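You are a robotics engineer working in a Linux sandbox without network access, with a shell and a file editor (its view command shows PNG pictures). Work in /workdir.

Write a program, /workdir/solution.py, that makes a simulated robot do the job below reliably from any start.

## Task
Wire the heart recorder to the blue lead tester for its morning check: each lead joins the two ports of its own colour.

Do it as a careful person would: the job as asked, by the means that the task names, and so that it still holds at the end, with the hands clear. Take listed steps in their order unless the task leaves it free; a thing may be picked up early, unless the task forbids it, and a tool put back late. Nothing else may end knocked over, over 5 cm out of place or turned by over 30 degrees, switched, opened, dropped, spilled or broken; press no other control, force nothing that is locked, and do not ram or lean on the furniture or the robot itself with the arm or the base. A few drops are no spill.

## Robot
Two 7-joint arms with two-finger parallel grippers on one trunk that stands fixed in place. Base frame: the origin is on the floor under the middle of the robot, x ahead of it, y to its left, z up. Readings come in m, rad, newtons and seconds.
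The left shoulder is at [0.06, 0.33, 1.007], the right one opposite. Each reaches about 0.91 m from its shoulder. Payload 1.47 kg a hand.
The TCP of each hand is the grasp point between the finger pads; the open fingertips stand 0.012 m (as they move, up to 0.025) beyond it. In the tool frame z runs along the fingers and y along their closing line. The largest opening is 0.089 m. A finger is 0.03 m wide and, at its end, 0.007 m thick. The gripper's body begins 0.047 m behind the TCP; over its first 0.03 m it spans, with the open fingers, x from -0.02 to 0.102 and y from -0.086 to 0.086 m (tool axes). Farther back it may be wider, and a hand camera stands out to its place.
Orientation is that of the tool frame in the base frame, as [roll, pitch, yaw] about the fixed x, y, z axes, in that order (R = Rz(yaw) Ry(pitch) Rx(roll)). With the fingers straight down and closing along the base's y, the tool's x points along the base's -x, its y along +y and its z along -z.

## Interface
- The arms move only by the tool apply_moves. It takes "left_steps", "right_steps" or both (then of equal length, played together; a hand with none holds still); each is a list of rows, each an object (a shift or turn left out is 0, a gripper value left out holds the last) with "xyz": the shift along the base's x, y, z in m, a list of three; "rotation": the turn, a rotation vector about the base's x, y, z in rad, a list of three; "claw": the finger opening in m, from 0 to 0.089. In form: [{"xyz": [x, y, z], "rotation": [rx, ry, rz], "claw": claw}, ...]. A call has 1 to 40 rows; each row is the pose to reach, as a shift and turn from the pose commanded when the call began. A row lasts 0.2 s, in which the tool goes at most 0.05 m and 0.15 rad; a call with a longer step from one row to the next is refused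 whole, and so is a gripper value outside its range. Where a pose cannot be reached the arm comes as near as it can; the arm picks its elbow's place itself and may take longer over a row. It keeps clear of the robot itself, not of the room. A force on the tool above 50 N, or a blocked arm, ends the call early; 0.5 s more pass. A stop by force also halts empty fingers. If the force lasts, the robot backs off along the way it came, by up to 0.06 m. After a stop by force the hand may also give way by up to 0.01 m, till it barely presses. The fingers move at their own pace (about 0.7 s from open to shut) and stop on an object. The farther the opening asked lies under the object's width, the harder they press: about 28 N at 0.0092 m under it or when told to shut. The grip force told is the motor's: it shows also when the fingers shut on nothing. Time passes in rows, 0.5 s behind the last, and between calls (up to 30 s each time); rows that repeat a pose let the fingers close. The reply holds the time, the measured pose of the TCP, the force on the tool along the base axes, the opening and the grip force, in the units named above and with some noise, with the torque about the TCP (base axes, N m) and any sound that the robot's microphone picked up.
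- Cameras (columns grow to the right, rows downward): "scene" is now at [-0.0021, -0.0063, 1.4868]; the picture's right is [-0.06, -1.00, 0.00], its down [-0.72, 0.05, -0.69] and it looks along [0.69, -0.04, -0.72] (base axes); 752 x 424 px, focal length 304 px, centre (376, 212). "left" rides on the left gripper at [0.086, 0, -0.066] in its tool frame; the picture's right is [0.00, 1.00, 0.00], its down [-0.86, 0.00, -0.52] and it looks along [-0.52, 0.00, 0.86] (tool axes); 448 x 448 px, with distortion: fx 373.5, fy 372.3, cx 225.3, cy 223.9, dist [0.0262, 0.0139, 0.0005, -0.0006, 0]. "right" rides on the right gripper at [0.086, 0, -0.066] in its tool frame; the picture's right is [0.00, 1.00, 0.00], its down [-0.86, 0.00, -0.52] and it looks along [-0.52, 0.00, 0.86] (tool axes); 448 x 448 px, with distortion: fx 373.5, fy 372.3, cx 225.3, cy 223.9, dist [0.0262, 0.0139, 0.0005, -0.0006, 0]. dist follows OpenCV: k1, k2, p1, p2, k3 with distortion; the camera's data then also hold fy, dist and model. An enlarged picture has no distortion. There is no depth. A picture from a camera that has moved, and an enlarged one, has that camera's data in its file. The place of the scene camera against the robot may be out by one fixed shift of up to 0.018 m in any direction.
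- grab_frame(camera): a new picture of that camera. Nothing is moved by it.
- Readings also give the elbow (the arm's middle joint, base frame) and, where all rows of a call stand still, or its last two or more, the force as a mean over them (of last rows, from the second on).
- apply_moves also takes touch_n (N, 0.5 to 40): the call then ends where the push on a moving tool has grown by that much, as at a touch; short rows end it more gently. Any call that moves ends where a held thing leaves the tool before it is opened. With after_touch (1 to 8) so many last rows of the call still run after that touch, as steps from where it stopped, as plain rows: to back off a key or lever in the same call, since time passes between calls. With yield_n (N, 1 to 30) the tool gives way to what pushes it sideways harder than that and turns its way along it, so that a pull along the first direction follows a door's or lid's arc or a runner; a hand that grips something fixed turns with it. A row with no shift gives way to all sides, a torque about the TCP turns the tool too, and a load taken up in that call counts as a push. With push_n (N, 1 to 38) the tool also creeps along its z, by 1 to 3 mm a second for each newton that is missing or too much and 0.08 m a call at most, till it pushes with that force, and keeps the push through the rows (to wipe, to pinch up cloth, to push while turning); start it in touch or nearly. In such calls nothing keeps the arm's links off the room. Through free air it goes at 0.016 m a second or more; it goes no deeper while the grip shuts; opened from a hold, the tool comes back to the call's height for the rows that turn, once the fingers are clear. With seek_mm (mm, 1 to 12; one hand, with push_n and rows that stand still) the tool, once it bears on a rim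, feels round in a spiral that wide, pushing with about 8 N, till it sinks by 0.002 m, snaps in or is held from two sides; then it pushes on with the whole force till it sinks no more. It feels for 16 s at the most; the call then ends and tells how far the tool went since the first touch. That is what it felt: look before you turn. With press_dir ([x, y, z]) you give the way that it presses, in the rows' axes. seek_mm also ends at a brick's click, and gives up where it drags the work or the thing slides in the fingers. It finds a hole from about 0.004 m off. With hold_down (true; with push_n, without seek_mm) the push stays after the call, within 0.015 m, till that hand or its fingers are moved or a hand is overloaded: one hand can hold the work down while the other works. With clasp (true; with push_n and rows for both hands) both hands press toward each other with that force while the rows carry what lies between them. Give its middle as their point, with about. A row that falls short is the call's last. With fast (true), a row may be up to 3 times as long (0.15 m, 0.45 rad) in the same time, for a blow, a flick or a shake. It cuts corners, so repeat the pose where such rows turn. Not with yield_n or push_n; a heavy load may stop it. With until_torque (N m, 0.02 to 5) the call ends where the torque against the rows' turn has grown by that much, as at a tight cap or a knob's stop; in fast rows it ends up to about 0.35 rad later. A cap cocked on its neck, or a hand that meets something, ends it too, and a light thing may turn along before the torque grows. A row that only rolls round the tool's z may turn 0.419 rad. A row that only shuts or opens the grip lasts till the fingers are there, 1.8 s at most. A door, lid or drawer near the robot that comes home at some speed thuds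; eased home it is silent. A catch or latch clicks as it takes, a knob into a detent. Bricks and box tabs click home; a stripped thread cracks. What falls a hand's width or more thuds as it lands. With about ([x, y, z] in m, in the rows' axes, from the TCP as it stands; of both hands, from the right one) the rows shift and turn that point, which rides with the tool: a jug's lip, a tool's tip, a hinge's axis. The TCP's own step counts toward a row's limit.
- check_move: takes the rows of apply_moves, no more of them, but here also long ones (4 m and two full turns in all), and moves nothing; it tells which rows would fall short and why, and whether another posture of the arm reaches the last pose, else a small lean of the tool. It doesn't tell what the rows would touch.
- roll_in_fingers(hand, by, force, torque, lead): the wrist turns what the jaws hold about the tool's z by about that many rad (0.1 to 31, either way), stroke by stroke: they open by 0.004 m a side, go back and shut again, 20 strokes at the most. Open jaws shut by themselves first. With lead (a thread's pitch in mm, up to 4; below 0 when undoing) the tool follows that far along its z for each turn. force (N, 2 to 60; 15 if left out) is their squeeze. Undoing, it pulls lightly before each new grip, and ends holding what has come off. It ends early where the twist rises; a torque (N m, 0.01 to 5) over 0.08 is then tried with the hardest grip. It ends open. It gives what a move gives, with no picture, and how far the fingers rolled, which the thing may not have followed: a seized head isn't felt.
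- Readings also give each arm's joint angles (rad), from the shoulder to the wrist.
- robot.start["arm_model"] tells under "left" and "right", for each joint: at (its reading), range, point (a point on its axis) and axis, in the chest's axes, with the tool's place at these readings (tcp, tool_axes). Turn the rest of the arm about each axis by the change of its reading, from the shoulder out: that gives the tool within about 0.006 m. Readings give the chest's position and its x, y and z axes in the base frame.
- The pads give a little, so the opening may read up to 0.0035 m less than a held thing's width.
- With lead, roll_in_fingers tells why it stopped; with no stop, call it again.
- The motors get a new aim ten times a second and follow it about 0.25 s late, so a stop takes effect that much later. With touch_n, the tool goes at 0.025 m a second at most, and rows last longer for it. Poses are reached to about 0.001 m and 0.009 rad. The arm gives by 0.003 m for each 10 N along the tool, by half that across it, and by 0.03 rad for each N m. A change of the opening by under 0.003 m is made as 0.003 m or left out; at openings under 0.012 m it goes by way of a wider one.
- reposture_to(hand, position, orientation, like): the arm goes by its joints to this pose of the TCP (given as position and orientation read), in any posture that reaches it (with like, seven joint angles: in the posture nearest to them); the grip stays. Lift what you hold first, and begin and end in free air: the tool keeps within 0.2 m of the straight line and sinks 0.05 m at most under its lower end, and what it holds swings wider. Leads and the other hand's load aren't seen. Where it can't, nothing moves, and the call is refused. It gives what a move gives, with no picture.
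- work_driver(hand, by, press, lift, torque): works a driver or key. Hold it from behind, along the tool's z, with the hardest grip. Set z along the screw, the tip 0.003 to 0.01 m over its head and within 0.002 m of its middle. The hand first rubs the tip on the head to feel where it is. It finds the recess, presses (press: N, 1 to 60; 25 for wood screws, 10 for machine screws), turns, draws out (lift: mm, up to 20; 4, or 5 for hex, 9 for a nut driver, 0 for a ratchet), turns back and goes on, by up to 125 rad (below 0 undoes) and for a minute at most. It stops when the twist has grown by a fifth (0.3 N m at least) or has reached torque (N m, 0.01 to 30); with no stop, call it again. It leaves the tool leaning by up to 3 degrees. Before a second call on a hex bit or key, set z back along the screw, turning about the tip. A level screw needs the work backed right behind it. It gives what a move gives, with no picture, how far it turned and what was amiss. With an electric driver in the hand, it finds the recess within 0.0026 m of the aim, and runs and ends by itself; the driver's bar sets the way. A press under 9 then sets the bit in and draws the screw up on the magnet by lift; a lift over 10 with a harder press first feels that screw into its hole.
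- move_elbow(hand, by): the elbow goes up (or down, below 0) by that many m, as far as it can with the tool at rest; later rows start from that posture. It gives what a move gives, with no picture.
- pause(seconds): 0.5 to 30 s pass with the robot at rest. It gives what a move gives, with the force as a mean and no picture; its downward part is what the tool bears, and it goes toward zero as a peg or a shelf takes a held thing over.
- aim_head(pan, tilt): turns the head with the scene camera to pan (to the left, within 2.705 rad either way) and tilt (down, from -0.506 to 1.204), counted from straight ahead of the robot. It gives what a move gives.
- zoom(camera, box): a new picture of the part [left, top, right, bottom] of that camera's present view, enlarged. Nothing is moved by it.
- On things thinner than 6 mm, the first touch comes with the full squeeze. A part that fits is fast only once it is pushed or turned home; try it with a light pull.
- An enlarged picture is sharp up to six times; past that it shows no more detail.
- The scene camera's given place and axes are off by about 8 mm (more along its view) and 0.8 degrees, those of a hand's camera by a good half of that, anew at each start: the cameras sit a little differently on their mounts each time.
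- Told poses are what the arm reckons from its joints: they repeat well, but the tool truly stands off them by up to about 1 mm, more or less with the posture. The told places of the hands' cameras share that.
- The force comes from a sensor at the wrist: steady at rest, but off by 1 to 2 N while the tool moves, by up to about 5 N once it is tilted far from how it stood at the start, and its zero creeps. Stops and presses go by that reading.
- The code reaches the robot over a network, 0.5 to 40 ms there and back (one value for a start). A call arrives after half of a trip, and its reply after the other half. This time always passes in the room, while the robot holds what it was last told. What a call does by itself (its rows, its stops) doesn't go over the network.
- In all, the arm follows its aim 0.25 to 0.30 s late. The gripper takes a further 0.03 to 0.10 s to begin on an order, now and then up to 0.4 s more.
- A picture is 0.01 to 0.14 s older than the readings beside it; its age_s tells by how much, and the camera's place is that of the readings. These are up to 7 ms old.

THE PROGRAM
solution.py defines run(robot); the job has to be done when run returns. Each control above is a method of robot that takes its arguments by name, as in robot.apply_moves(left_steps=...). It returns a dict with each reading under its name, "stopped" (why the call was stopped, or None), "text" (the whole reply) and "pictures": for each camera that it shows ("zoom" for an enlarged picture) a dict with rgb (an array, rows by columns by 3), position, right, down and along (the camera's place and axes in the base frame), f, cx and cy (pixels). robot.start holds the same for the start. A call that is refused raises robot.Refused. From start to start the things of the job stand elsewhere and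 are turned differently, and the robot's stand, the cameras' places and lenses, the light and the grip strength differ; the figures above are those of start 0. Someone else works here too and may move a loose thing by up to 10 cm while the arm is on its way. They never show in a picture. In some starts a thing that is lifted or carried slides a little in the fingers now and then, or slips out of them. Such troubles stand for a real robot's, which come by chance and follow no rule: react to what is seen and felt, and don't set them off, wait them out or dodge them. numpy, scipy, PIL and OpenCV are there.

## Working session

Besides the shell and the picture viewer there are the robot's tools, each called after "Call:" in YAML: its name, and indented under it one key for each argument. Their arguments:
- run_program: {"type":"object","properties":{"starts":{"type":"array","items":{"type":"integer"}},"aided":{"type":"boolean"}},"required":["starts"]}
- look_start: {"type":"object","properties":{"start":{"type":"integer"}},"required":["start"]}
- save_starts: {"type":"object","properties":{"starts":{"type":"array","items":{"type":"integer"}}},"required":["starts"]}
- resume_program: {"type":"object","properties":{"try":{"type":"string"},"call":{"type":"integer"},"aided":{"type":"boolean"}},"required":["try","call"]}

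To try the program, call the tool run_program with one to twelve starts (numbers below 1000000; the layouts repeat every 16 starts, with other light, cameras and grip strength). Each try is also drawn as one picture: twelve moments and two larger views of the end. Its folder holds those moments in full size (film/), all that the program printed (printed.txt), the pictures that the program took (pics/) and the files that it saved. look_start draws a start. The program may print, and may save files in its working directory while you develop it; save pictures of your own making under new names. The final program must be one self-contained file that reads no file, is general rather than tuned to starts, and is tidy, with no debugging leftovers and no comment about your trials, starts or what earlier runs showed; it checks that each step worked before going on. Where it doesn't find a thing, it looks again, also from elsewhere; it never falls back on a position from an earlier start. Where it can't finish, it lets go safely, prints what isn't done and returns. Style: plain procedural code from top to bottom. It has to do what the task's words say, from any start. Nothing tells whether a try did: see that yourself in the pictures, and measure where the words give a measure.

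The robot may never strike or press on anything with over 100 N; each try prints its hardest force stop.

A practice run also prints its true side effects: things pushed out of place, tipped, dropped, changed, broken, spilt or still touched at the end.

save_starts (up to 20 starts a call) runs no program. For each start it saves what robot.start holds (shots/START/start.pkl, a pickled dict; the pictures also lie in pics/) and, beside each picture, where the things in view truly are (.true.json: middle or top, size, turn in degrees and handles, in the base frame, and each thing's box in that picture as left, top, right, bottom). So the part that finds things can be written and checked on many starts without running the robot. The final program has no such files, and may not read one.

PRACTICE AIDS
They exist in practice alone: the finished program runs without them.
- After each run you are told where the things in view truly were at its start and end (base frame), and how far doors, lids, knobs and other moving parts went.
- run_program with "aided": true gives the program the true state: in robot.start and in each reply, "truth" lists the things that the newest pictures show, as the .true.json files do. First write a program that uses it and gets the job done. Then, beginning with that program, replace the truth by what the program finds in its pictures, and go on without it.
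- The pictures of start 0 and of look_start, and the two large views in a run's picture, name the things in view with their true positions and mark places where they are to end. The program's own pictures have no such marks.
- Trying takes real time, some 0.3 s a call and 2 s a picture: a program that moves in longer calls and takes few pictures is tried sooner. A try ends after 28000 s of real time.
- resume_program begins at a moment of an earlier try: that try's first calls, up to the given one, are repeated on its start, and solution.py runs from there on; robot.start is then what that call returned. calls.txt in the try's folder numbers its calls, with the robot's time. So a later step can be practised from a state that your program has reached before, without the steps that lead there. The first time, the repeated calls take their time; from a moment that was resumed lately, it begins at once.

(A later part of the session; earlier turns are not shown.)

```bash
cd /workdir && cat src/10_head* src/20_motion*
```

```text
"""Wire the heart recorder to the lead tester: each lead joins the two ports of its own colour.

The right hand does the work. It leans back so that its camera looks straight down on the plug
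that it holds. Lengths are in m, forces in N and angles in rad; `job` is a dict with the robot,
its last reply and what has been found so far.
"""
import itertools

import cv2
import numpy as np
from scipy.ndimage import median_filter
from scipy.optimize import least_squares
from scipy.spatial.transform import Rotation

UP = np.array([0.0, 0.0, 1.0])
COLOURS = ("red", "green", "black", "white")
# What tells each colour from its surroundings, as weights on the logarithms of red, green and blue.
TINTS = np.array([[2.5, -2.5, 0], [-2.5, 2.5, 0], [-1.2, -1.2, -1.2], [1.2, 1.2, 1.2]], np.float32).T

# The bench and the two devices. The bench's height is only where the search begins; it is measured.
USUAL_BENCH = 0.74
RECORDER_SIZE = np.array([0.24, 0.21, 0.085])
TESTER_SIZE = np.array([0.14, 0.186, 0.085])
PORT_HEIGHT = 0.042
PORT_PITCH = 0.042
DISC_RADIUS = 0.013

# A plug, measured along its axis from the middle of its body.
PLUG_RADIUS = 0.006
PLUG_WIDTHS = (0.0110, 0.0137)
PIN_TIP = 0.028
# Patches that its colour fills and leaves bare from above: rear, front, right and left edge in mm.
PLUG_FILLS = ((-14, 14, 2, 6), (-14, 14, -6, -2), (9, 14, -5, 5), (-14, -9, -5, 5), (-30, -14, -2, 2))
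PLUG_LEAVES = ((-14, 14, 6, 10), (-14, 14, -10, -6), (14, 20, 2.5, 7), (14, 20, -7, -2.5),
               (-22, -14, 4, 8), (-22, -14, -8, -4), (29, 35, -3, 3))

# The cable: a lead's longest span, the span that leaves it slack, and the patches for a stretch of it.
CABLE_RADIUS = 0.002
LEAD_LENGTH = 0.45
SLACK_SPAN = 0.33
CABLE_FILLS = ((-14, 0, -1.2, 1.2), (0, 14, -1.2, 1.2))
CABLE_LEAVES = ((-14, 14, 3.5, 6.5), (-14, 14, -6.5, -3.5))

# A push that doesn't shove the tester along, and the twist under which a tight pin still goes in with it.
PUSH = 11.5
TWIST = np.radians(18)
# How far the hand may roll about the pin with its camera still above the device.
MOST_ROLL = np.radians(48)
# A pull on a lead that shows it is tight, well under what would drag a device.
TAUT = 5

# The hand. It leans farther back only to reach a cable close to a device.
LEAN = np.radians(40)
LOW_LEAN = np.radians(60)
WIDE_OPEN = 0.089
EMPTY_GAP = 0.001
WRIST_BACK = 0.28
# How far the arm may pass its right bound for a moment, still well short of the wall.
OVERSHOOT = 0.045
# Heights of the TCP over the bench that clear the devices, going straight and swinging, and its height over a grasp.
SAFE_HEIGHT = 0.13
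SWING_HEIGHT = 0.19
HOVER = 0.105
# Turns of the hand against what it takes: those that hold a plug squarely, and all of them.
SQUARE_TWISTS = np.radians(np.arange(-24, 25, 8))
TWISTS = np.radians(np.arange(-40, 41, 8))
# The fingers' lowest corner in tool axes, how far that is below the TCP, and how far a held plug's middle is ahead of each.
FINGER_CORNER = np.array([-0.015, 0, 0.0249])
FINGER_DROP = 0.0287
PINCH_BACK = 0.0066
BODY_AHEAD = 0.011
FINGERTIP = np.array([0.0150, 0, 0.0239])
# The force that grows on a blocked hand for each m that it is told to go: ahead, to the left and up.
STIFFNESS = np.array([[2400, 400, -800], [200, 1100, -100], [-700, -200, 1400]])
# Its cross-sections: place along the tool's z, lowest x and half of the width with shut fingers.
HAND_SECTIONS = np.array([(-0.125, -0.057, 0.053), (-0.086, -0.057, 0.053), (-0.080, -0.020, 0.053), (-0.043, -0.020, 0.053),
                          (-0.035, -0.016, 0.031), (-0.021, -0.016, 0.018), (0.014, -0.016, 0.014), (0.025, -0.016, 0.007)])


# Where the hand looks down from, counted from the bench between the two rows of ports.
NEAR_STATIONS = ((-0.21, 0.17, 0.25), (-0.21, -0.02, 0.25), (-0.21, -0.21, 0.25))
FAR_STATIONS = ((-0.27, 0.08, 0.22), (-0.27, -0.12, 0.22), (-0.15, 0.30, 0.25), (-0.12, 0.08, 0.22), (-0.12, -0.12, 0.22),
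                (-0.15, -0.28, 0.25))

# ---------------------------------------------------------------- moving the arm

def level_axes(heading):
    """Columns: ahead along the heading, to its left, up."""
    return Rotation.from_euler("z", heading).as_matrix()


def leaning(heading, lean=LEAN):
    """Tool axes with the fingers pointing down and ahead, and the camera above their tips."""
    sin, cos = np.sin(lean), np.cos(lean)
    return level_axes(heading) @ np.array([[cos, 0, sin], [0, -1, 0], [sin, 0, -cos]])


def tool_pose(job):
    reply = job["reply"]
    return np.array(reply["right_position"]), Rotation.from_euler("xyz", reply["right_orientation"]).as_matrix()


def hand_heading(job):
    tool = tool_pose(job)[1]
    return np.arctan2(tool[0, 1], -tool[1, 1])


def felt_force(job):
    return np.array(job["reply"].get("right_mean force", job["reply"]["right_force"]))


def hand_points(opening):
    """Points all through the lower part of the hand, in tool axes."""
    z = np.linspace(HAND_SECTIONS[0, 0], HAND_SECTIONS[-1, 0], 26)[:, None, None]
    lowest, half_width = (np.interp(z, HAND_SECTIONS[:, 0], HAND_SECTIONS[:, column]) for column in (1, 2))
    x = np.linspace(0, 1, 5)[:, None] * (0.016 - lowest) + lowest
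    y = np.linspace(-1, 1, 13) * (half_width + opening / 2)
    return np.stack(np.broadcast_arrays(x, y, z), -1).reshape(-1, 3)


def joint_angles(job):
    return np.array(job["reply"]["right_joint angles"])


def arm_places(job, joints):
    """TCP, tool axes and elbow at these joint angles, and how far the elbow and its housing stay from their right bound."""
    model = job["robot"].start["arm_model"]["right"]
    turns = Rotation.from_rotvec(np.array(model["axis"]) * (joints - model["at"])[:, None]).as_matrix()
    axes, origin = np.array(job["reply"]["chest axes"]).T, np.array(job["reply"]["chest position"])
    for number, (point, turn) in enumerate(zip(np.array(model["point"]), turns)):
        if number == 3:
            elbow = origin + axes @ point
            room = elbow[1] - max(0.06, 0.125 * axes[1] @ model["axis"][3]) - job["right bound"]
        origin = origin + axes @ (point - turn @ point)
        axes = axes @ turn
    return origin + axes @ model["tcp"], axes @ np.array(model["tool_axes"]).T, elbow, room


def pose_error(job, joints, position, axes):
    tcp, tool, _, _ = arm_places(job, joints)
    return np.r_[position - tcp, Rotation.from_matrix(axes @ tool.T).as_rotvec()]


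def wrist_room(job, position, axes):
    return (position - WRIST_BACK * axes[:, 2])[1] - 0.06 - job["right bound"]


def best_posture(job, position, axes):
    """Joint angles for a pose, with the elbow tucked in and the forearm untwisted; None if out of reach.

    The second joint keeps its sign, so that the elbow never swings out on the way between two such postures.
    """
    def misfit(joints):
        tcp, tool, elbow, room = arm_places(job, joints)
        return np.r_[1000 * (tcp - position), 300 * Rotation.from_matrix(tool @ axes.T).as_rotvec(),
                     60 * min(0, room), 60 * max(0, elbow[1] + 0.16),
                     2 * (joints[1] * np.sin(joints[2]) + 0.2), 1.5 * joints[4], 10 * max(0, abs(joints[6]) - 2.7)]

    if wrist_room(job, position, axes) < 0:
        return None
    low, high = np.array(job["robot"].start["arm_model"]["right"]["range"]).T
    bearing = np.arctan2(position[1] + 0.33, position[0] - 0.06)
    twist = (bearing - np.arctan2(axes[1, 0], axes[0, 0]) + np.pi) % (2 * np.pi) - np.pi
    low[1], low[3], low[4], high[4] = 0.1, 0.8, -1.3, 1.3
    seed = np.clip([bearing + 0.8, 0.5, -0.8, 2.0, 0, 0.3, twist], low + 0.05, high - 0.05)
    fit = least_squares(misfit, seed, bounds=(low + 0.02, high - 0.02), xtol=1e-4, ftol=1e-4, max_nfev=80)
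    return fit.x if np.linalg.norm(fit.fun[:6]) < 1 and fit.cost < 6 and arm_places(job, fit.x)[3] > -OVERSHOOT else None


def follow(job, joints, position, axes):
    """Joint angles after a straight move to a pose, which turns the joints as little as it can.

    None if the arm would near the wall or a joint would whirl.
    """
    least = min(-OVERSHOOT, arm_places(job, joints)[3] - 0.002)
    for remaining in range(12, 0, -1):
        error = pose_error(job, joints, position, axes)
        slopes = np.array([error - pose_error(job, joints + change, position, axes) for change in 1e-4 * np.eye(7)]).T / 1e-4
        turns = np.linalg.pinv(slopes) @ error / remaining
        joints = joints + turns
        if arm_places(job, joints)[3] < least or np.abs(turns).max() > 0.3:
            return None
    return joints if wrist_room(job, position, axes) > -OVERSHOOT else None


def off_wall(job, position, axes):
    """This place, or one a little to its left, that a straight move takes the hand to with the arm clear of the wall; or None."""
    places = (position + [0, left, 0] for left in (0, 0.04, 0.08, 0.12))
    return next((place for place in places if follow(job, joint_angles(job), place, axes) is not None), None)


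def in_reach(job, position, heading, lean=LEAN):
    return best_posture(job, position, leaning(heading, lean)) is not None


def can_sink_to(job, position, heading, lean=LEAN):
    """Whether the hand can hover over a leaning pose and sink to it."""
    axes = leaning(heading, lean)
    joints = best_posture(job, position + HOVER * UP, axes)
    return joints is not None and in_reach(job, position, heading, lean) and follow(job, joints, position, axes) is not None


def play(job, rows, **options):
    """Move the right hand through these rows, listening for a snap. Tells if nothing stopped it."""
    job["reply"] = job["robot"].apply_moves(right_steps=rows, **options)
    job["snapped"] |= "snap" in job["reply"]["text"]
    return not job["reply"]["stopped"]


def nudge(job, shift, turn=(0, 0, 0), step=0.03, rest=0, claw=None, **options):
    """Shift and turn the tool along a straight line, in rows no longer than `step`."""
    count = int(np.clip(np.ceil(max(np.linalg.norm(shift) / step, np.linalg.norm(turn) / 0.12)), 1, 40 - rest))
    rows = []
    for part in np.minimum(np.arange(1, count + rest + 1) / count, 1):
        rows.append({"xyz": (part * np.array(shift)).tolist(), "rotation": (part * np.array(turn)).tolist()})
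        if claw is not None:
            rows[-1]["claw"] = min(float(claw), WIDE_OPEN)
    return play(job, rows, **options)


def glide(job, position, axes, **options):
    """Go straight to a nearby pose. Tells if nothing stopped the hand."""
    here, tool = tool_pose(job)
    return nudge(job, position - here, Rotation.from_matrix(axes @ tool.T).as_rotvec(), **options)


def set_claw(job, opening):
    nudge(job, (0, 0, 0), claw=opening)


def swing(job, position, axes, joints):
    """Go to a pose in free air by the joints. Tells if it went."""
    try:
        job["reply"] = job["robot"].reposture_to(
            hand="right", position=position.tolist(), like=joints.tolist(),
            orientation=Rotation.from_matrix(axes).as_euler("xyz").tolist())
    except job["robot"].Refused:
        return False
    return not job["reply"]["stopped"]


def swing_way(job, joints):
    """The places of the arm along a swing to these joint angles."""
    return [arm_places(job, angles) for angles in np.linspace(joint_angles(job), joints, 9)]


def tuck_elbow(job, position, axes):
    """Bring the arm back to its best posture, in swings so small that the TCP hardly leaves its place."""
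    def misfit(joints, near):
        tcp, _, _, room = arm_places(job, joints)
        return np.r_[1000 * (tcp - position), 30 * min(0, room), joints - near]

    best = best_posture(job, position, axes)
    if best is None or np.abs(best - joint_angles(job)).max() < 0.15:
        return
    stray = max(np.linalg.norm(tcp - position) for tcp, _, _, _ in swing_way(job, best))
    for near in np.linspace(joint_angles(job), best, int(np.sqrt(stray / 0.02)) + 2)[1:-1]:
        joints = least_squares(misfit, near, args=(near,)).x
        swing(job, position, arm_places(job, joints)[1], joints)
    swing(job, position, axes, best)


def waypoints(job, position, heading, length, lean=LEAN):
    """Evenly spaced leaning poses from here to there, the last of them included."""
    here, start = tool_pose(job)[0], hand_heading(job)
    count = int(np.ceil(max(np.linalg.norm(position - here), 0.2 * abs(heading - start), 0.001) / length))
    return [(here + part * (position - here), leaning(start + part * (heading - start), lean))
            for part in np.arange(1, count + 1) / count]


def tow(job, position, axes, slack):
    """Go straight to a nearby pose slowly, giving way at once if a lead pulls tight or snags. Tells if it got there."""
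    before = tool_pose(job)[0]
    if glide(job, position, axes, touch_n=TAUT) and np.linalg.norm(felt_force(job) - slack) < TAUT + 2:
        tuck_elbow(job, position, axes)
        return True
    back = before - tool_pose(job)[0]
    nudge(job, back * min(1, 0.02 / (np.linalg.norm(back) + 1e-6)), touch_n=TAUT)
    return False


def haul(job, position, heading):
    """Tow what is held to a leaning pose, going round where the arm would near the wall. Tells if it got there."""
    slack = felt_force(job)
    for _ in range(12):
        (goal, axes), *rest = waypoints(job, position, heading, 0.1)
        place = off_wall(job, goal, axes)
        if place is None or not tow(job, place, axes, slack):
            return False
        if not rest and np.allclose(place, position):
            return True
    return False


def rise(job):
    """Go up to where the hand can swing freely. Tells if no lead held it down."""
    slack, here = felt_force(job), tool_pose(job)[0]
    top = np.r_[here[:2], job["bench"] + SWING_HEIGHT]
    for goal, axes in waypoints(job, top, hand_heading(job), 0.1) if here[2] < top[2] - 0.005 else []:
        place = off_wall(job, goal, axes)
        if not tow(job, goal if place is None else place, axes, slack):
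            return False
    return True


def hop(job, position, axes):
    """Swing the free hand to a pose. Where it would sag down to the devices, swing higher up and come straight down. Tells if it went."""
    joints = best_posture(job, position, axes)
    if joints is None:
        return False
    if min((tcp + hand_points(WIDE_OPEN) @ tool.T)[:, 2].min() for tcp, tool, _, _ in swing_way(job, joints)) > job["bench"] + 0.095:
        return swing(job, position, axes, joints)
    high = np.r_[position[:2], max(position[2], job["bench"] + SWING_HEIGHT)]
    joints = follow(job, joints, high, axes)
    return joints is not None and rise(job) and swing(job, high, axes, joints) and glide(job, position, axes, touch_n=4)


def travel(job, position, heading, lean=LEAN):
    """Go to a leaning pose with a free hand, in hops that keep near the straight line. Tells if it got there."""
    went = in_reach(job, position, heading, lean)
    for pose in waypoints(job, position, heading, 0.2, lean) if went else []:
        went = hop(job, *pose)
        if not went and job["reply"]["stopped"]:
            break
    return went


def ready_arms(job):
    """Park the left arm. Turn the right shoulder over into its working posture, far from the wall on the right."""
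    shift = np.array([0.33, 0.38, 1.12]) - job["reply"]["left_position"]
    count = int(np.linalg.norm(shift) / 0.04) + 1
    job["reply"] = job["robot"].apply_moves(
        left_steps=[{"xyz": (shift * row / count).tolist()} for row in range(1, count + 1)])
    pose = np.array([0.50, 0.08, 1.02]), leaning(0)
    joints = best_posture(job, *pose)
    if joint_angles(job)[1] < 0:
        swing(job, *pose, np.r_[joints[0] - np.pi, -joints[1], joints[2] + np.pi, joints[3:]])
    swing(job, *pose, joints)
```

```bash
cd /workdir && cat src/30_camera* src/40_panels* src/50_plugs*
```

```text
# ---------------------------------------------------------------- the hand's camera

def view_from(picture):
    """A picture as logarithms of its colours, with its camera's data."""
    return {"log": np.log(picture["rgb"].astype(np.float32) + 6), "position": np.array(picture["position"]),
            "axes": np.array([picture["right"], picture["down"], picture["along"]]).T,
            "focal": np.array([picture["f"], picture.get("fy", picture["f"])]),
            "centre": np.array([picture["cx"], picture["cy"]]) - 0.5, "dist": picture.get("dist", np.zeros(5))}


def take_view(job, box=None):
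    if box is None:
        return view_from(job["robot"].grab_frame(camera="right")["pictures"]["right"])
    return view_from(job["robot"].zoom(camera="right", box=box)["pictures"]["zoom"])


def project(mount, view, points):
    """Pixels of points. `mount` is how the camera sits off its told place: a shift and a turn in its axes."""
    turn = Rotation.from_rotvec(mount[3:]).as_matrix()
    local = (points - view["position"] - view["axes"] @ mount[:3]) @ (view["axes"] @ turn)
    x, y = np.moveaxis(local[..., :2] / np.maximum(local[..., 2:], 1e-3), -1, 0)
    k1, k2, p1, p2, _ = view["dist"]
    square = np.minimum(x * x + y * y, 2)
    gain = 1 + square * (k1 + k2 * square) + 2 * (p1 * y + p2 * x)
    return np.stack([x * gain + p2 * square, y * gain + p1 * square], -1) * view["focal"] + view["centre"]


def colours_at(job, view, points):
    """Log colours seen at a 2-D array of points; NaN outside the picture."""
    pixels = project(job["mount"], view, points).astype(np.float32)
    return cv2.remap(view["log"], pixels, None, cv2.INTER_LINEAR, borderValue=(np.nan,) * 3)


def grid(origin, first, second):
    """The points origin + first[i] + second[j]."""
    return origin + first[:, None] + second[None, :]


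def steps(direction, reach, step):
    """Evenly spaced shifts along a direction, to either side of zero."""
    count = round(reach / step)
    return np.outer(np.arange(-count, count + 1) * step, direction)


def outline_scores(job, view, centres, outline, margin):
    """For each place of a grid and each colour, up to 1: how well a patch of that colour has this outline.

    The outline is a list of points from its centre, each with the direction out of the patch.
    """
    total = np.zeros(centres.shape[:2] + (len(COLOURS),), np.float32)
    for point, outward in outline:
        inner, outer = (colours_at(job, view, centres + point + way * margin * outward) for way in (-1, 1))
        total += np.tanh(np.nan_to_num(inner - outer) @ TINTS)
    return total / len(outline)


def fit_outline(job, view, centre, plane, reach, outline, colour):
    """Slide an outline in a plane onto a patch of that colour. Gives its centre and its score."""
    for reach, step, margin in ((reach, 0.001, 0.0018), (0.002, 0.00025, 0.001)):
        centres = grid(centre, steps(plane[0], reach, step), steps(plane[1], reach, step))
        scores = outline_scores(job, view, centres, outline, margin)[..., COLOURS.index(colour)]
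        if scores.max() < 0.05:
            return centre, 0
        near = np.linalg.norm(centres - centres.reshape(-1, 3)[scores.argmax()], axis=-1) < 2 * margin
        weights = np.maximum(scores - 0.85 * scores.max(), 0) * near
        centre = np.tensordot(weights, centres, 2) / weights.sum()
    return centre, scores.max()


def fingertip_sighting(job, view):
    """Where the tips of the shut fingers are, and the pixel at which they show."""
    position, tool = tool_pose(job)
    right, down, _ = view["axes"].T
    outline = [(side * 0.0065 * right + back * down, side * right) for side in (-1, 1) for back in (0.002, 0.003, 0.004)]
    outline += [(side * across * right, -down) for side in (-1, 1) for across in (0.003, 0.004, 0.005)]
    seen, _ = fit_outline(job, view, position + tool @ FINGERTIP, (right, down), 0.016, outline, "black")
    return view, position + tool @ FINGERTIP, project(job["mount"], view, seen)


# ---------------------------------------------------------------- finding the ports

def disc_outline(heading, count):
    angles = (np.arange(count) + 0.5) * 2 * np.pi / count
    spokes = [level_axes(heading) @ [0, np.cos(angle), np.sin(angle)] for angle in angles]
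    return [(DISC_RADIUS * spoke, spoke) for spoke in spokes]


def port_place(panel, colour):
    return panel["middle"] + level_axes(panel["heading"])[:, 1] * (1.5 - panel["order"].index(colour)) * PORT_PITCH


def outward(job, panel):
    """The way from the other device to this one: 1 to the left, -1 to the right."""
    return 1 if panel is job["panels"][0] else -1


def search_panels(job, views, middle, reach, headings, orders):
    """Rows of four discs, in one of these orders of colours, around a place: the best first."""
    found = []
    for heading in headings:
        ahead, left, _ = level_axes(heading).T
        centres = grid(middle, steps(ahead, reach[0], 0.0015), steps(-left, reach[1] + 1.5 * PORT_PITCH, PORT_PITCH / 14))
        scores = np.max([outline_scores(job, view, centres, disc_outline(heading, 8), 0.003) for view in views], axis=0)
        width = scores.shape[1] - 3 * 14
        for order in orders:
            rows = np.mean([scores[:, 14 * slot:14 * slot + width, COLOURS.index(colour)]
                            for slot, colour in enumerate(order)], axis=0)
            for _ in range(2):
                i, j = np.unravel_index(rows.argmax(), rows.shape)
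                found.append({"score": rows[i, j], "middle": centres[i, j + 21], "heading": heading, "order": order})
                rows[:, max(0, j - 50):j + 50] = -1
    return sorted(found, key=lambda panel: -panel["score"])


def disc_sightings(job, view, panel):
    """The pixel of each of the panel's discs that shows clearly, by its colour."""
    plane = (UP, level_axes(panel["heading"])[:, 1])
    outline = disc_outline(panel["heading"], 32)
    fits = {colour: fit_outline(job, view, port_place(panel, colour), plane, 0.009, outline, colour) for colour in COLOURS}
    return {colour: project(job["mount"], view, centre) for colour, (centre, score) in fits.items() if score > 0.3}


def moved_panel(panel, change):
    return dict(panel, middle=panel["middle"] + [change[0], change[1], 0], heading=panel["heading"] + change[2])


def calibrate(job, views, fingertips):
    """Fit the camera's mount, the ports' height and both panels to all that the views show."""
    discs = [(view, number, colour, pixel) for view in views for number, panel in enumerate(job["panels"])
             for colour, pixel in disc_sightings(job, view, panel).items()]

    def misfit(unknown):
        mount, rise = unknown[:6], unknown[6] * UP
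        panels = [moved_panel(panel, change) for panel, change in zip(job["panels"], unknown[7:].reshape(-1, 3))]
        errors = [project(mount, view, port_place(panels[number], colour) + rise) - pixel
                  for view, number, colour, pixel in discs]
        errors += [3 * (project(mount, view, place) - pixel) for view, place, pixel in fingertips]
        return np.concatenate(errors + [mount[:3] / 0.004, mount[3:] / 0.008])

    unknown = least_squares(misfit, np.r_[job["mount"], np.zeros(7)], loss="soft_l1", x_scale=0.001).x
    job["mount"] = unknown[:6]
    job["bench"] += unknown[6]
    for panel, change in zip(job["panels"], unknown[7:].reshape(-1, 3)):
        panel.update(moved_panel(panel, change))
        panel["middle"][2] += unknown[6]


def refit_panel(job, views, panel, colour=None):
    """Follow a small shift of the panel, minding one port above all. Tells the colours of the discs seen."""
    discs = [(view, name, pixel) for view in views for name, pixel in disc_sightings(job, view, panel).items()]

    def misfit(change):
        errors = [(project(job["mount"], view, port_place(moved_panel(panel, change), name)) - pixel)
                  * (5 if name == colour else 0.5) for view, name, pixel in discs]
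        return np.concatenate(errors + [change / [0.02, 0.02, 0.02]])

    panel.update(moved_panel(panel, least_squares(misfit, np.zeros(3), loss="soft_l1", x_scale=0.001).x))
    return [name for _, name, _ in discs]


def track_panel(job, views, panel):
    """Search around the panel's last place, and follow it if it has been moved. Tells if it had."""
    headings = panel["heading"] + np.radians(np.arange(-20, 21, 5))
    best = search_panels(job, views, panel["middle"], (0.11, 0.11), headings, [panel["order"]])[0]
    same = search_panels(job, views, panel["middle"], (0.003, 0.003), [panel["heading"]], [panel["order"]])[0]
    if best["score"] < max(0.45, same["score"] + 0.12):
        return False
    panel.update(best)
    refit_panel(job, views, panel)
    return True


def find_panels(job):
    """Look over the bench for both rows of ports, look at each from near and calibrate. Tells if both were found."""
    headings, orders = np.radians(np.arange(-32, 33, 4)), list(itertools.permutations(COLOURS))
    views, panels, fingertips = [], [], []
    for stations in (((0.51, 0.01), (0.51, -0.13), (0.51, -0.27)), ((0.58, -0.27), (0.58, -0.06), (0.58, 0.15)),
                     ((0.44, 0.15), (0.44, -0.06), (0.44, -0.27))):
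        views += [take_view(job) for x, y in stations if travel(job, np.array([x, y, job["bench"] + 0.25]), 0)]
        if views:
            found = search_panels(job, views, np.array([0.72, -0.1, job["bench"] + PORT_HEIGHT]), (0.15, 0.4), headings, orders)
            panels = [found[0], next(panel for panel in found if abs(panel["middle"][1] - found[0]["middle"][1]) > 0.16)]
            if panels[1]["score"] > 0.55:
                break
    else:
        return False
    job["panels"] = sorted(panels, key=lambda panel: -panel["middle"][1])
    job["right bound"] = min(job["right bound"], job["panels"][1]["middle"][1] - 1.5 * PORT_PITCH - 0.13)
    set_claw(job, 0)
    blueness = []
    for panel in job["panels"]:
        axes = level_axes(panel["heading"])
        for shift in ((-0.14, 0, 0.10), (-0.17, 0, 0.15), (-0.14, 0.05, 0.15)):
            if travel(job, panel["middle"] + axes @ shift, panel["heading"]):
                break
        views.append(take_view(job))
        fingertips.append(fingertip_sighting(job, views[-1]))
        panel.update(search_panels(job, views[-1:], panel["middle"], (0.11, 0.11), headings, orders)[0], plugged={})
        rim = colours_at(job, views[-1], grid(panel["middle"] + 0.040 * UP, steps(UP, 0.003, 0.001), steps(axes[:, 1], 0.08, 0.002)))
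        blueness.append(np.nanmedian(rim[..., 2] - rim[..., 0]))
    for panel, blue in zip(job["panels"], blueness):
        panel["name"], panel["size"] = ("tester", TESTER_SIZE) if blue == max(blueness) else ("recorder", RECORDER_SIZE)
    if min(panel["score"] for panel in job["panels"]) < 0.55:
        return False
    calibrate(job, views, fingertips)
    return True

# ---------------------------------------------------------------- finding the plugs

def device_box(panel):
    """An origin, level axes and the two corners of the device in them."""
    low = np.array([0, -panel["size"][1] / 2, -PORT_HEIGHT])
    return panel["middle"], level_axes(panel["heading"]), low, low + panel["size"]


def obstacles(job):
    """The boxes of the devices and of the plugs in their ports."""
    return [device_box(panel) for panel in job["panels"]] + [
        (port_place(panel, colour), level_axes(panel["heading"]), np.array([-0.05, -0.007, -0.007]), np.array([0, 0.007, 0.007]))
        for panel in job["panels"] for colour in panel["plugged"]]


def lead_shares(colours, bare, step):
    """How much of each lead's colour a map shows, against the bench's own colour at the bare places around."""
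    weights = np.where(bare, 1, 1e-4).astype(np.float32)[..., None].repeat(3, -1)
    around = cv2.GaussianBlur(colours * weights, None, 0.012 / step) / cv2.GaussianBlur(weights, None, 0.012 / step)
    coarse = cv2.resize(np.where(bare[..., None], colours, around), None, fx=step / 0.003, fy=step / 0.003, interpolation=cv2.INTER_AREA)
    ground = cv2.resize(cv2.medianBlur((coarse * 45).astype(np.uint8), 17) / np.float32(45), bare.shape[::-1])
    red, green, blue = np.moveaxis(colours - ground, -1, 0)
    plain = np.clip(1.4 - 3 * np.abs(red - green), 0, 1)
    shares = [(red - green - 0.1) / 0.5, (green - red - 0.1) / 0.5,
              plain * np.minimum((-blue - 0.03) / 0.12, (0.8 * blue - red - 0.15) / 0.2),
              plain * np.minimum((blue + 0.08) / 0.12, (1.1 * blue - red - 0.02) / 0.15)]
    return np.clip(np.stack(shares, -1), 0, 1).astype(np.float32)


def bench_map(job, view, middle, reach, step):
    """The bench from above, at the height of a lying plug: how much of each lead's colour it shows where."""
    origin = np.r_[middle[:2], job["bench"] + PLUG_RADIUS]
    points = grid(origin, steps([1, 0, 0], reach[0], step), steps([0, 1, 0], reach[1], step))
    colours = colours_at(job, view, points)
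    pixels = project(job["mount"], view, points)
    behind_fingers = (pixels[..., 1] > 280) & (np.abs(pixels[..., 0] - view["centre"][0]) > 120)
    hidden = (behind_fingers | np.isnan(colours[..., 0])).astype(np.uint8)
    for place, axes, low, high in obstacles(job):
        corners = place + np.array(list(itertools.product(*zip(low, high)))) @ axes.T
        outline = cv2.convexHull(project(job["mount"], view, corners).astype(np.int32))
        shape = cv2.fillConvexPoly(np.zeros(view["log"].shape[:2], np.uint8), outline, 1)
        hidden |= cv2.remap(shape, pixels.astype(np.float32), None, cv2.INTER_NEAREST)
    seen = hidden == 0
    seen[[0, -1]] = seen[:, [0, -1]] = False
    shares = lead_shares(np.nan_to_num(colours), seen, step)
    covered = cv2.dilate(shares[..., :3].max(-1), np.ones((round(0.007 / step),) * 2)) > 0.5
    shares = lead_shares(np.nan_to_num(colours), seen & ~covered, step) * seen[..., None]
    return {"view": view, "points": points, "step": step, "seen": seen, "shares": shares,
            "clutter": np.where(seen[..., None], shares, np.float32(0.2))}


def colours_on(bench, points):
    """How much of each lead's colour lies at a 2-D array of points; what wasn't seen counts a little."""
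    cells = ((points - bench["points"][0, 0])[..., 1::-1] / bench["step"]).astype(np.float32)
    return cv2.remap(bench["clutter"], cells, None, cv2.INTER_LINEAR, borderValue=(0.2,) * len(COLOURS))


def clutter_at(bench, points, own=None):
    return colours_on(bench, points)[..., [colour != own for colour in COLOURS]].max(-1)


def patch_masks(patches, heading, step):
    """A mask for each of these patches about a point of a map, turned to a heading."""
    ahead, left, _ = level_axes(heading).T
    points = grid(0, steps([1, 0, 0], 0.036, step), steps([0, 1, 0], 0.036, step))
    along, across = points @ ahead, points @ left
    rear, front, right, left = np.array(patches).T[..., None, None] / 1000
    depth = np.minimum.reduce([along - rear, front - along, across - right, left - across])
    inside = np.clip(depth / step + 0.5, 0, 1).astype(np.float32)
    return inside / inside.sum((1, 2), keepdims=True)


def find_shapes(bench, colours, fills, leaves, count):
    """Things on a map of the bench that fill some patches and leave others bare: colour, middle, heading and a score up to 1."""
    headings = np.radians(np.arange(-180, 180, 5))
    parts = [(patch_masks(fills, heading, bench["step"]), patch_masks(leaves, heading, bench["step"])) for heading in headings]
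    found = []
    for colour in colours:
        share = bench["shares"][..., COLOURS.index(colour)]
        fits = np.array([cv2.filter2D(share, -1, filled.mean(0) - bare.mean(0)) for filled, bare in parts])
        for _ in range(count):
            turn, i, j = np.unravel_index(fits.argmax(), fits.shape)
            if fits.max() < 0.15:
                break
            distance = np.linalg.norm(bench["points"] - bench["points"][i, j], axis=-1)
            turns = (turn + np.arange(-3, 4)) % len(headings)
            weights = np.maximum(fits[turns][:, distance < 0.004] / fits.max() - 0.8, 0)
            weights /= weights.sum()
            patch = cv2.getRectSubPix(share, parts[0][0].shape[1:], (float(j), float(i)))
            filled, bare = (np.tensordot(masks, patch, 2) for masks in parts[turn])
            found.append({"colour": colour, "middle": weights.sum(0) @ bench["points"][distance < 0.004],
                          "heading": headings[turn] + weights.sum(1) @ np.radians(np.arange(-15, 16, 5)),
                          "score": (filled.min() - bare.max()) / (0.3 + 0.7 * filled.max()), "bench": bench})
            if not bench["seen"][distance < 0.019].all():
                found[-1]["score"] /= 2
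            fits[:, distance < 0.02] = 0
    return [thing for thing in found if thing["score"] > 0.1]


def find_plugs(bench, colours):
    """The plugs on a map of the bench, each with the middle of its body and the heading of its pin."""
    return [dict(plug, radius=PLUG_RADIUS, span=0) for plug in find_shapes(bench, colours, PLUG_FILLS, PLUG_LEAVES, 6)]


def find_stretches(bench, colour):
    """The clear, straight stretches of a lead's cable on a map."""
    return [stretch for stretch in find_shapes(bench, [colour], CABLE_FILLS, CABLE_LEAVES, 20) if stretch["score"] > 0.45]


def trace_cable(bench, plug):
    """Follow a plug's cable over a map, straight across crossings: its points and headings, by their span from the plug."""
    point, heading = plug["middle"] - 0.02 * level_axes(plug["heading"])[:, 0], plug["heading"]
    turns, trace, gaps = np.radians(np.arange(-36, 37, 3)), {}, 0
    for span in np.arange(0.025, 0.18, 0.005):
        ways = -np.array([level_axes(heading + turn)[:, 0] for turn in turns])
        shares = colours_on(bench, point + ways[:, None] * np.linspace(0.003, 0.015, 7)[:, None])[..., COLOURS.index(plug["colour"])]
        best = np.argmax(shares.mean(1) - 0.25 * np.abs(turns))
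        gaps = gaps + 1 if shares[best].mean() < 0.22 else 0
        if gaps > 3:
            break
        point, heading = point + 0.005 * ways[best], heading + turns[best]
        trace[span] = point, heading
    return trace


def stretches_behind(job, bench, plug):
    """The clear stretches that lead to this plug, each heading for it and placed as it lies, lower than a plug."""
    trace, stretches = trace_cable(bench, plug), []
    for stretch in find_stretches(bench, plug["colour"]) if trace else []:
        span = min(trace, key=lambda span: np.linalg.norm(trace[span][0] - stretch["middle"]))
        off_trace, along = np.linalg.norm(trace[span][0] - stretch["middle"]), np.cos(trace[span][1] - stretch["heading"])
        sight = stretch["middle"] - bench["view"]["position"]
        middle = stretch["middle"] + sight * (CABLE_RADIUS - PLUG_RADIUS) / sight[2]
        if off_trace < 0.005 and abs(along) > 0.8 and middle[0] > job["edge"] + 0.008:
            stretches.append(dict(stretch, middle=middle, heading=stretch["heading"] + np.pi * (along < 0), radius=CABLE_RADIUS, span=span))
    return stretches


def sits_in_port(job, views, panel, colour):
    """Whether the views show the plug of this colour standing out of its port."""
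    ahead, left, _ = level_axes(panel["heading"]).T
    outline = [(side * PLUG_RADIUS * left - back * ahead, side * left) for side in (-1, 1) for back in (0.012, 0.017, 0.022, 0.027)]
    centres = grid(port_place(panel, colour), steps(ahead, 0.004, 0.002), steps(left, 0.006, 0.001))
    return max(outline_scores(job, view, centres, outline, 0.002)[..., COLOURS.index(colour)].max() for view in views) > 0.55


def front_edge(job, benches):
    """How far ahead the bench begins: the first change of colour that runs right across, coming from the devices."""
    points = grid(np.r_[between_panels(job)[:2] - [0.2, 0], job["bench"]], steps([-1, 0, 0], 0.1, 0.002), steps([0, 1, 0], 0.2, 0.004))
    rows = np.ma.median(np.ma.masked_invalid(np.hstack([colours_at(job, bench["view"], points) for bench in benches])), axis=1)
    rows = median_filter(rows.filled(0), (15, 1), mode="nearest")[rows.count(axis=1) > 0]
    changes = np.linalg.norm(rows[5:] - rows[:-5], axis=1)
    return points[4 + np.argmax(changes > 0.45 * changes.max()), 0, 0]


def between_panels(job):
    return np.mean([panel["middle"] for panel in job["panels"]], axis=0)


def survey(job, stations):
    """Look down on the bench in front of the devices, from each station. Follows the devices and gives a map for each picture."""
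    set_claw(job, WIDE_OPEN)
    middle = np.r_[between_panels(job)[:2], job["bench"]]
    places = sorted((middle + station for station in stations), key=lambda place: np.linalg.norm(place - tool_pose(job)[0]))
    views = [take_view(job) for place in places if travel(job, place, 0)]
    for panel in job["panels"] if views else []:
        track_panel(job, views, panel)
    return [bench_map(job, view, view["position"] + [0.08, 0, 0], (0.16, 0.24), 0.0015) for view in views]


def open_panels(job, colour):
    return [panel for panel in job["panels"] if colour not in panel["plugged"]]


def pointed_at(plug):
    """How far to the left a plug points."""
    return plug["middle"][1] + 0.15 * np.sin(plug["heading"])


def panel_for(job, plug):
    """The device for this end of a lead, of those that still lack its colour: the one that it points to more than the other end."""
    ends = [pointed_at(end) for end in job["plugs"] if end["colour"] == plug["colour"] and end["score"] > 0.35]
    divide = np.mean(ends) if len(ends) == 2 else between_panels(job)[1]
    return open_panels(job, plug["colour"])[0 if pointed_at(plug) > divide else -1]


def lead_root(job, colour):
    """The port that holds this lead, or else the place between the devices."""
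    return next((port_place(panel, colour) for panel in job["panels"] if colour in panel["plugged"]), between_panels(job))


def loose_plugs(job, benches):
    """The likeliest plugs on these maps, no more of a colour than it has open ports."""
    colours = [colour for colour in COLOURS if open_panels(job, colour)]
    plugs = []
    for plug in sorted((plug for bench in benches for plug in find_plugs(bench, colours)), key=lambda plug: -plug["score"]):
        alike = [other for other in plugs if other["colour"] == plug["colour"]]
        if (plug["score"] > 0.2 and len(alike) < len(open_panels(job, plug["colour"]))
                and np.linalg.norm(plug["middle"] - lead_root(job, plug["colour"])) < LEAD_LENGTH
                and all(np.linalg.norm(other["middle"] - plug["middle"]) > 0.025 for other in alike)):
            plugs.append(plug)
    return plugs


def look_closely(job, plug):
    """Find a plug again from just above it, trying several sides against glare. None if it isn't there."""
    heading = np.clip(plug["heading"], -np.pi / 2, np.pi / 2)
    best = {"score": 0.25}
    for shift in ((-0.035, 0, 0.125), (0.02, 0, 0.125), (-0.035, 0.06, 0.135), (-0.035, -0.06, 0.135)):
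        if not travel(job, plug["middle"] + level_axes(heading) @ shift, heading):
            continue
        bench = bench_map(job, take_view(job), plug["middle"], (0.09, 0.09), 0.001)
        best = max([best] + find_plugs(bench, [plug["colour"]]), key=lambda found: found["score"])
        if best["score"] > 0.45:
            break
    return best if "middle" in best else None
```

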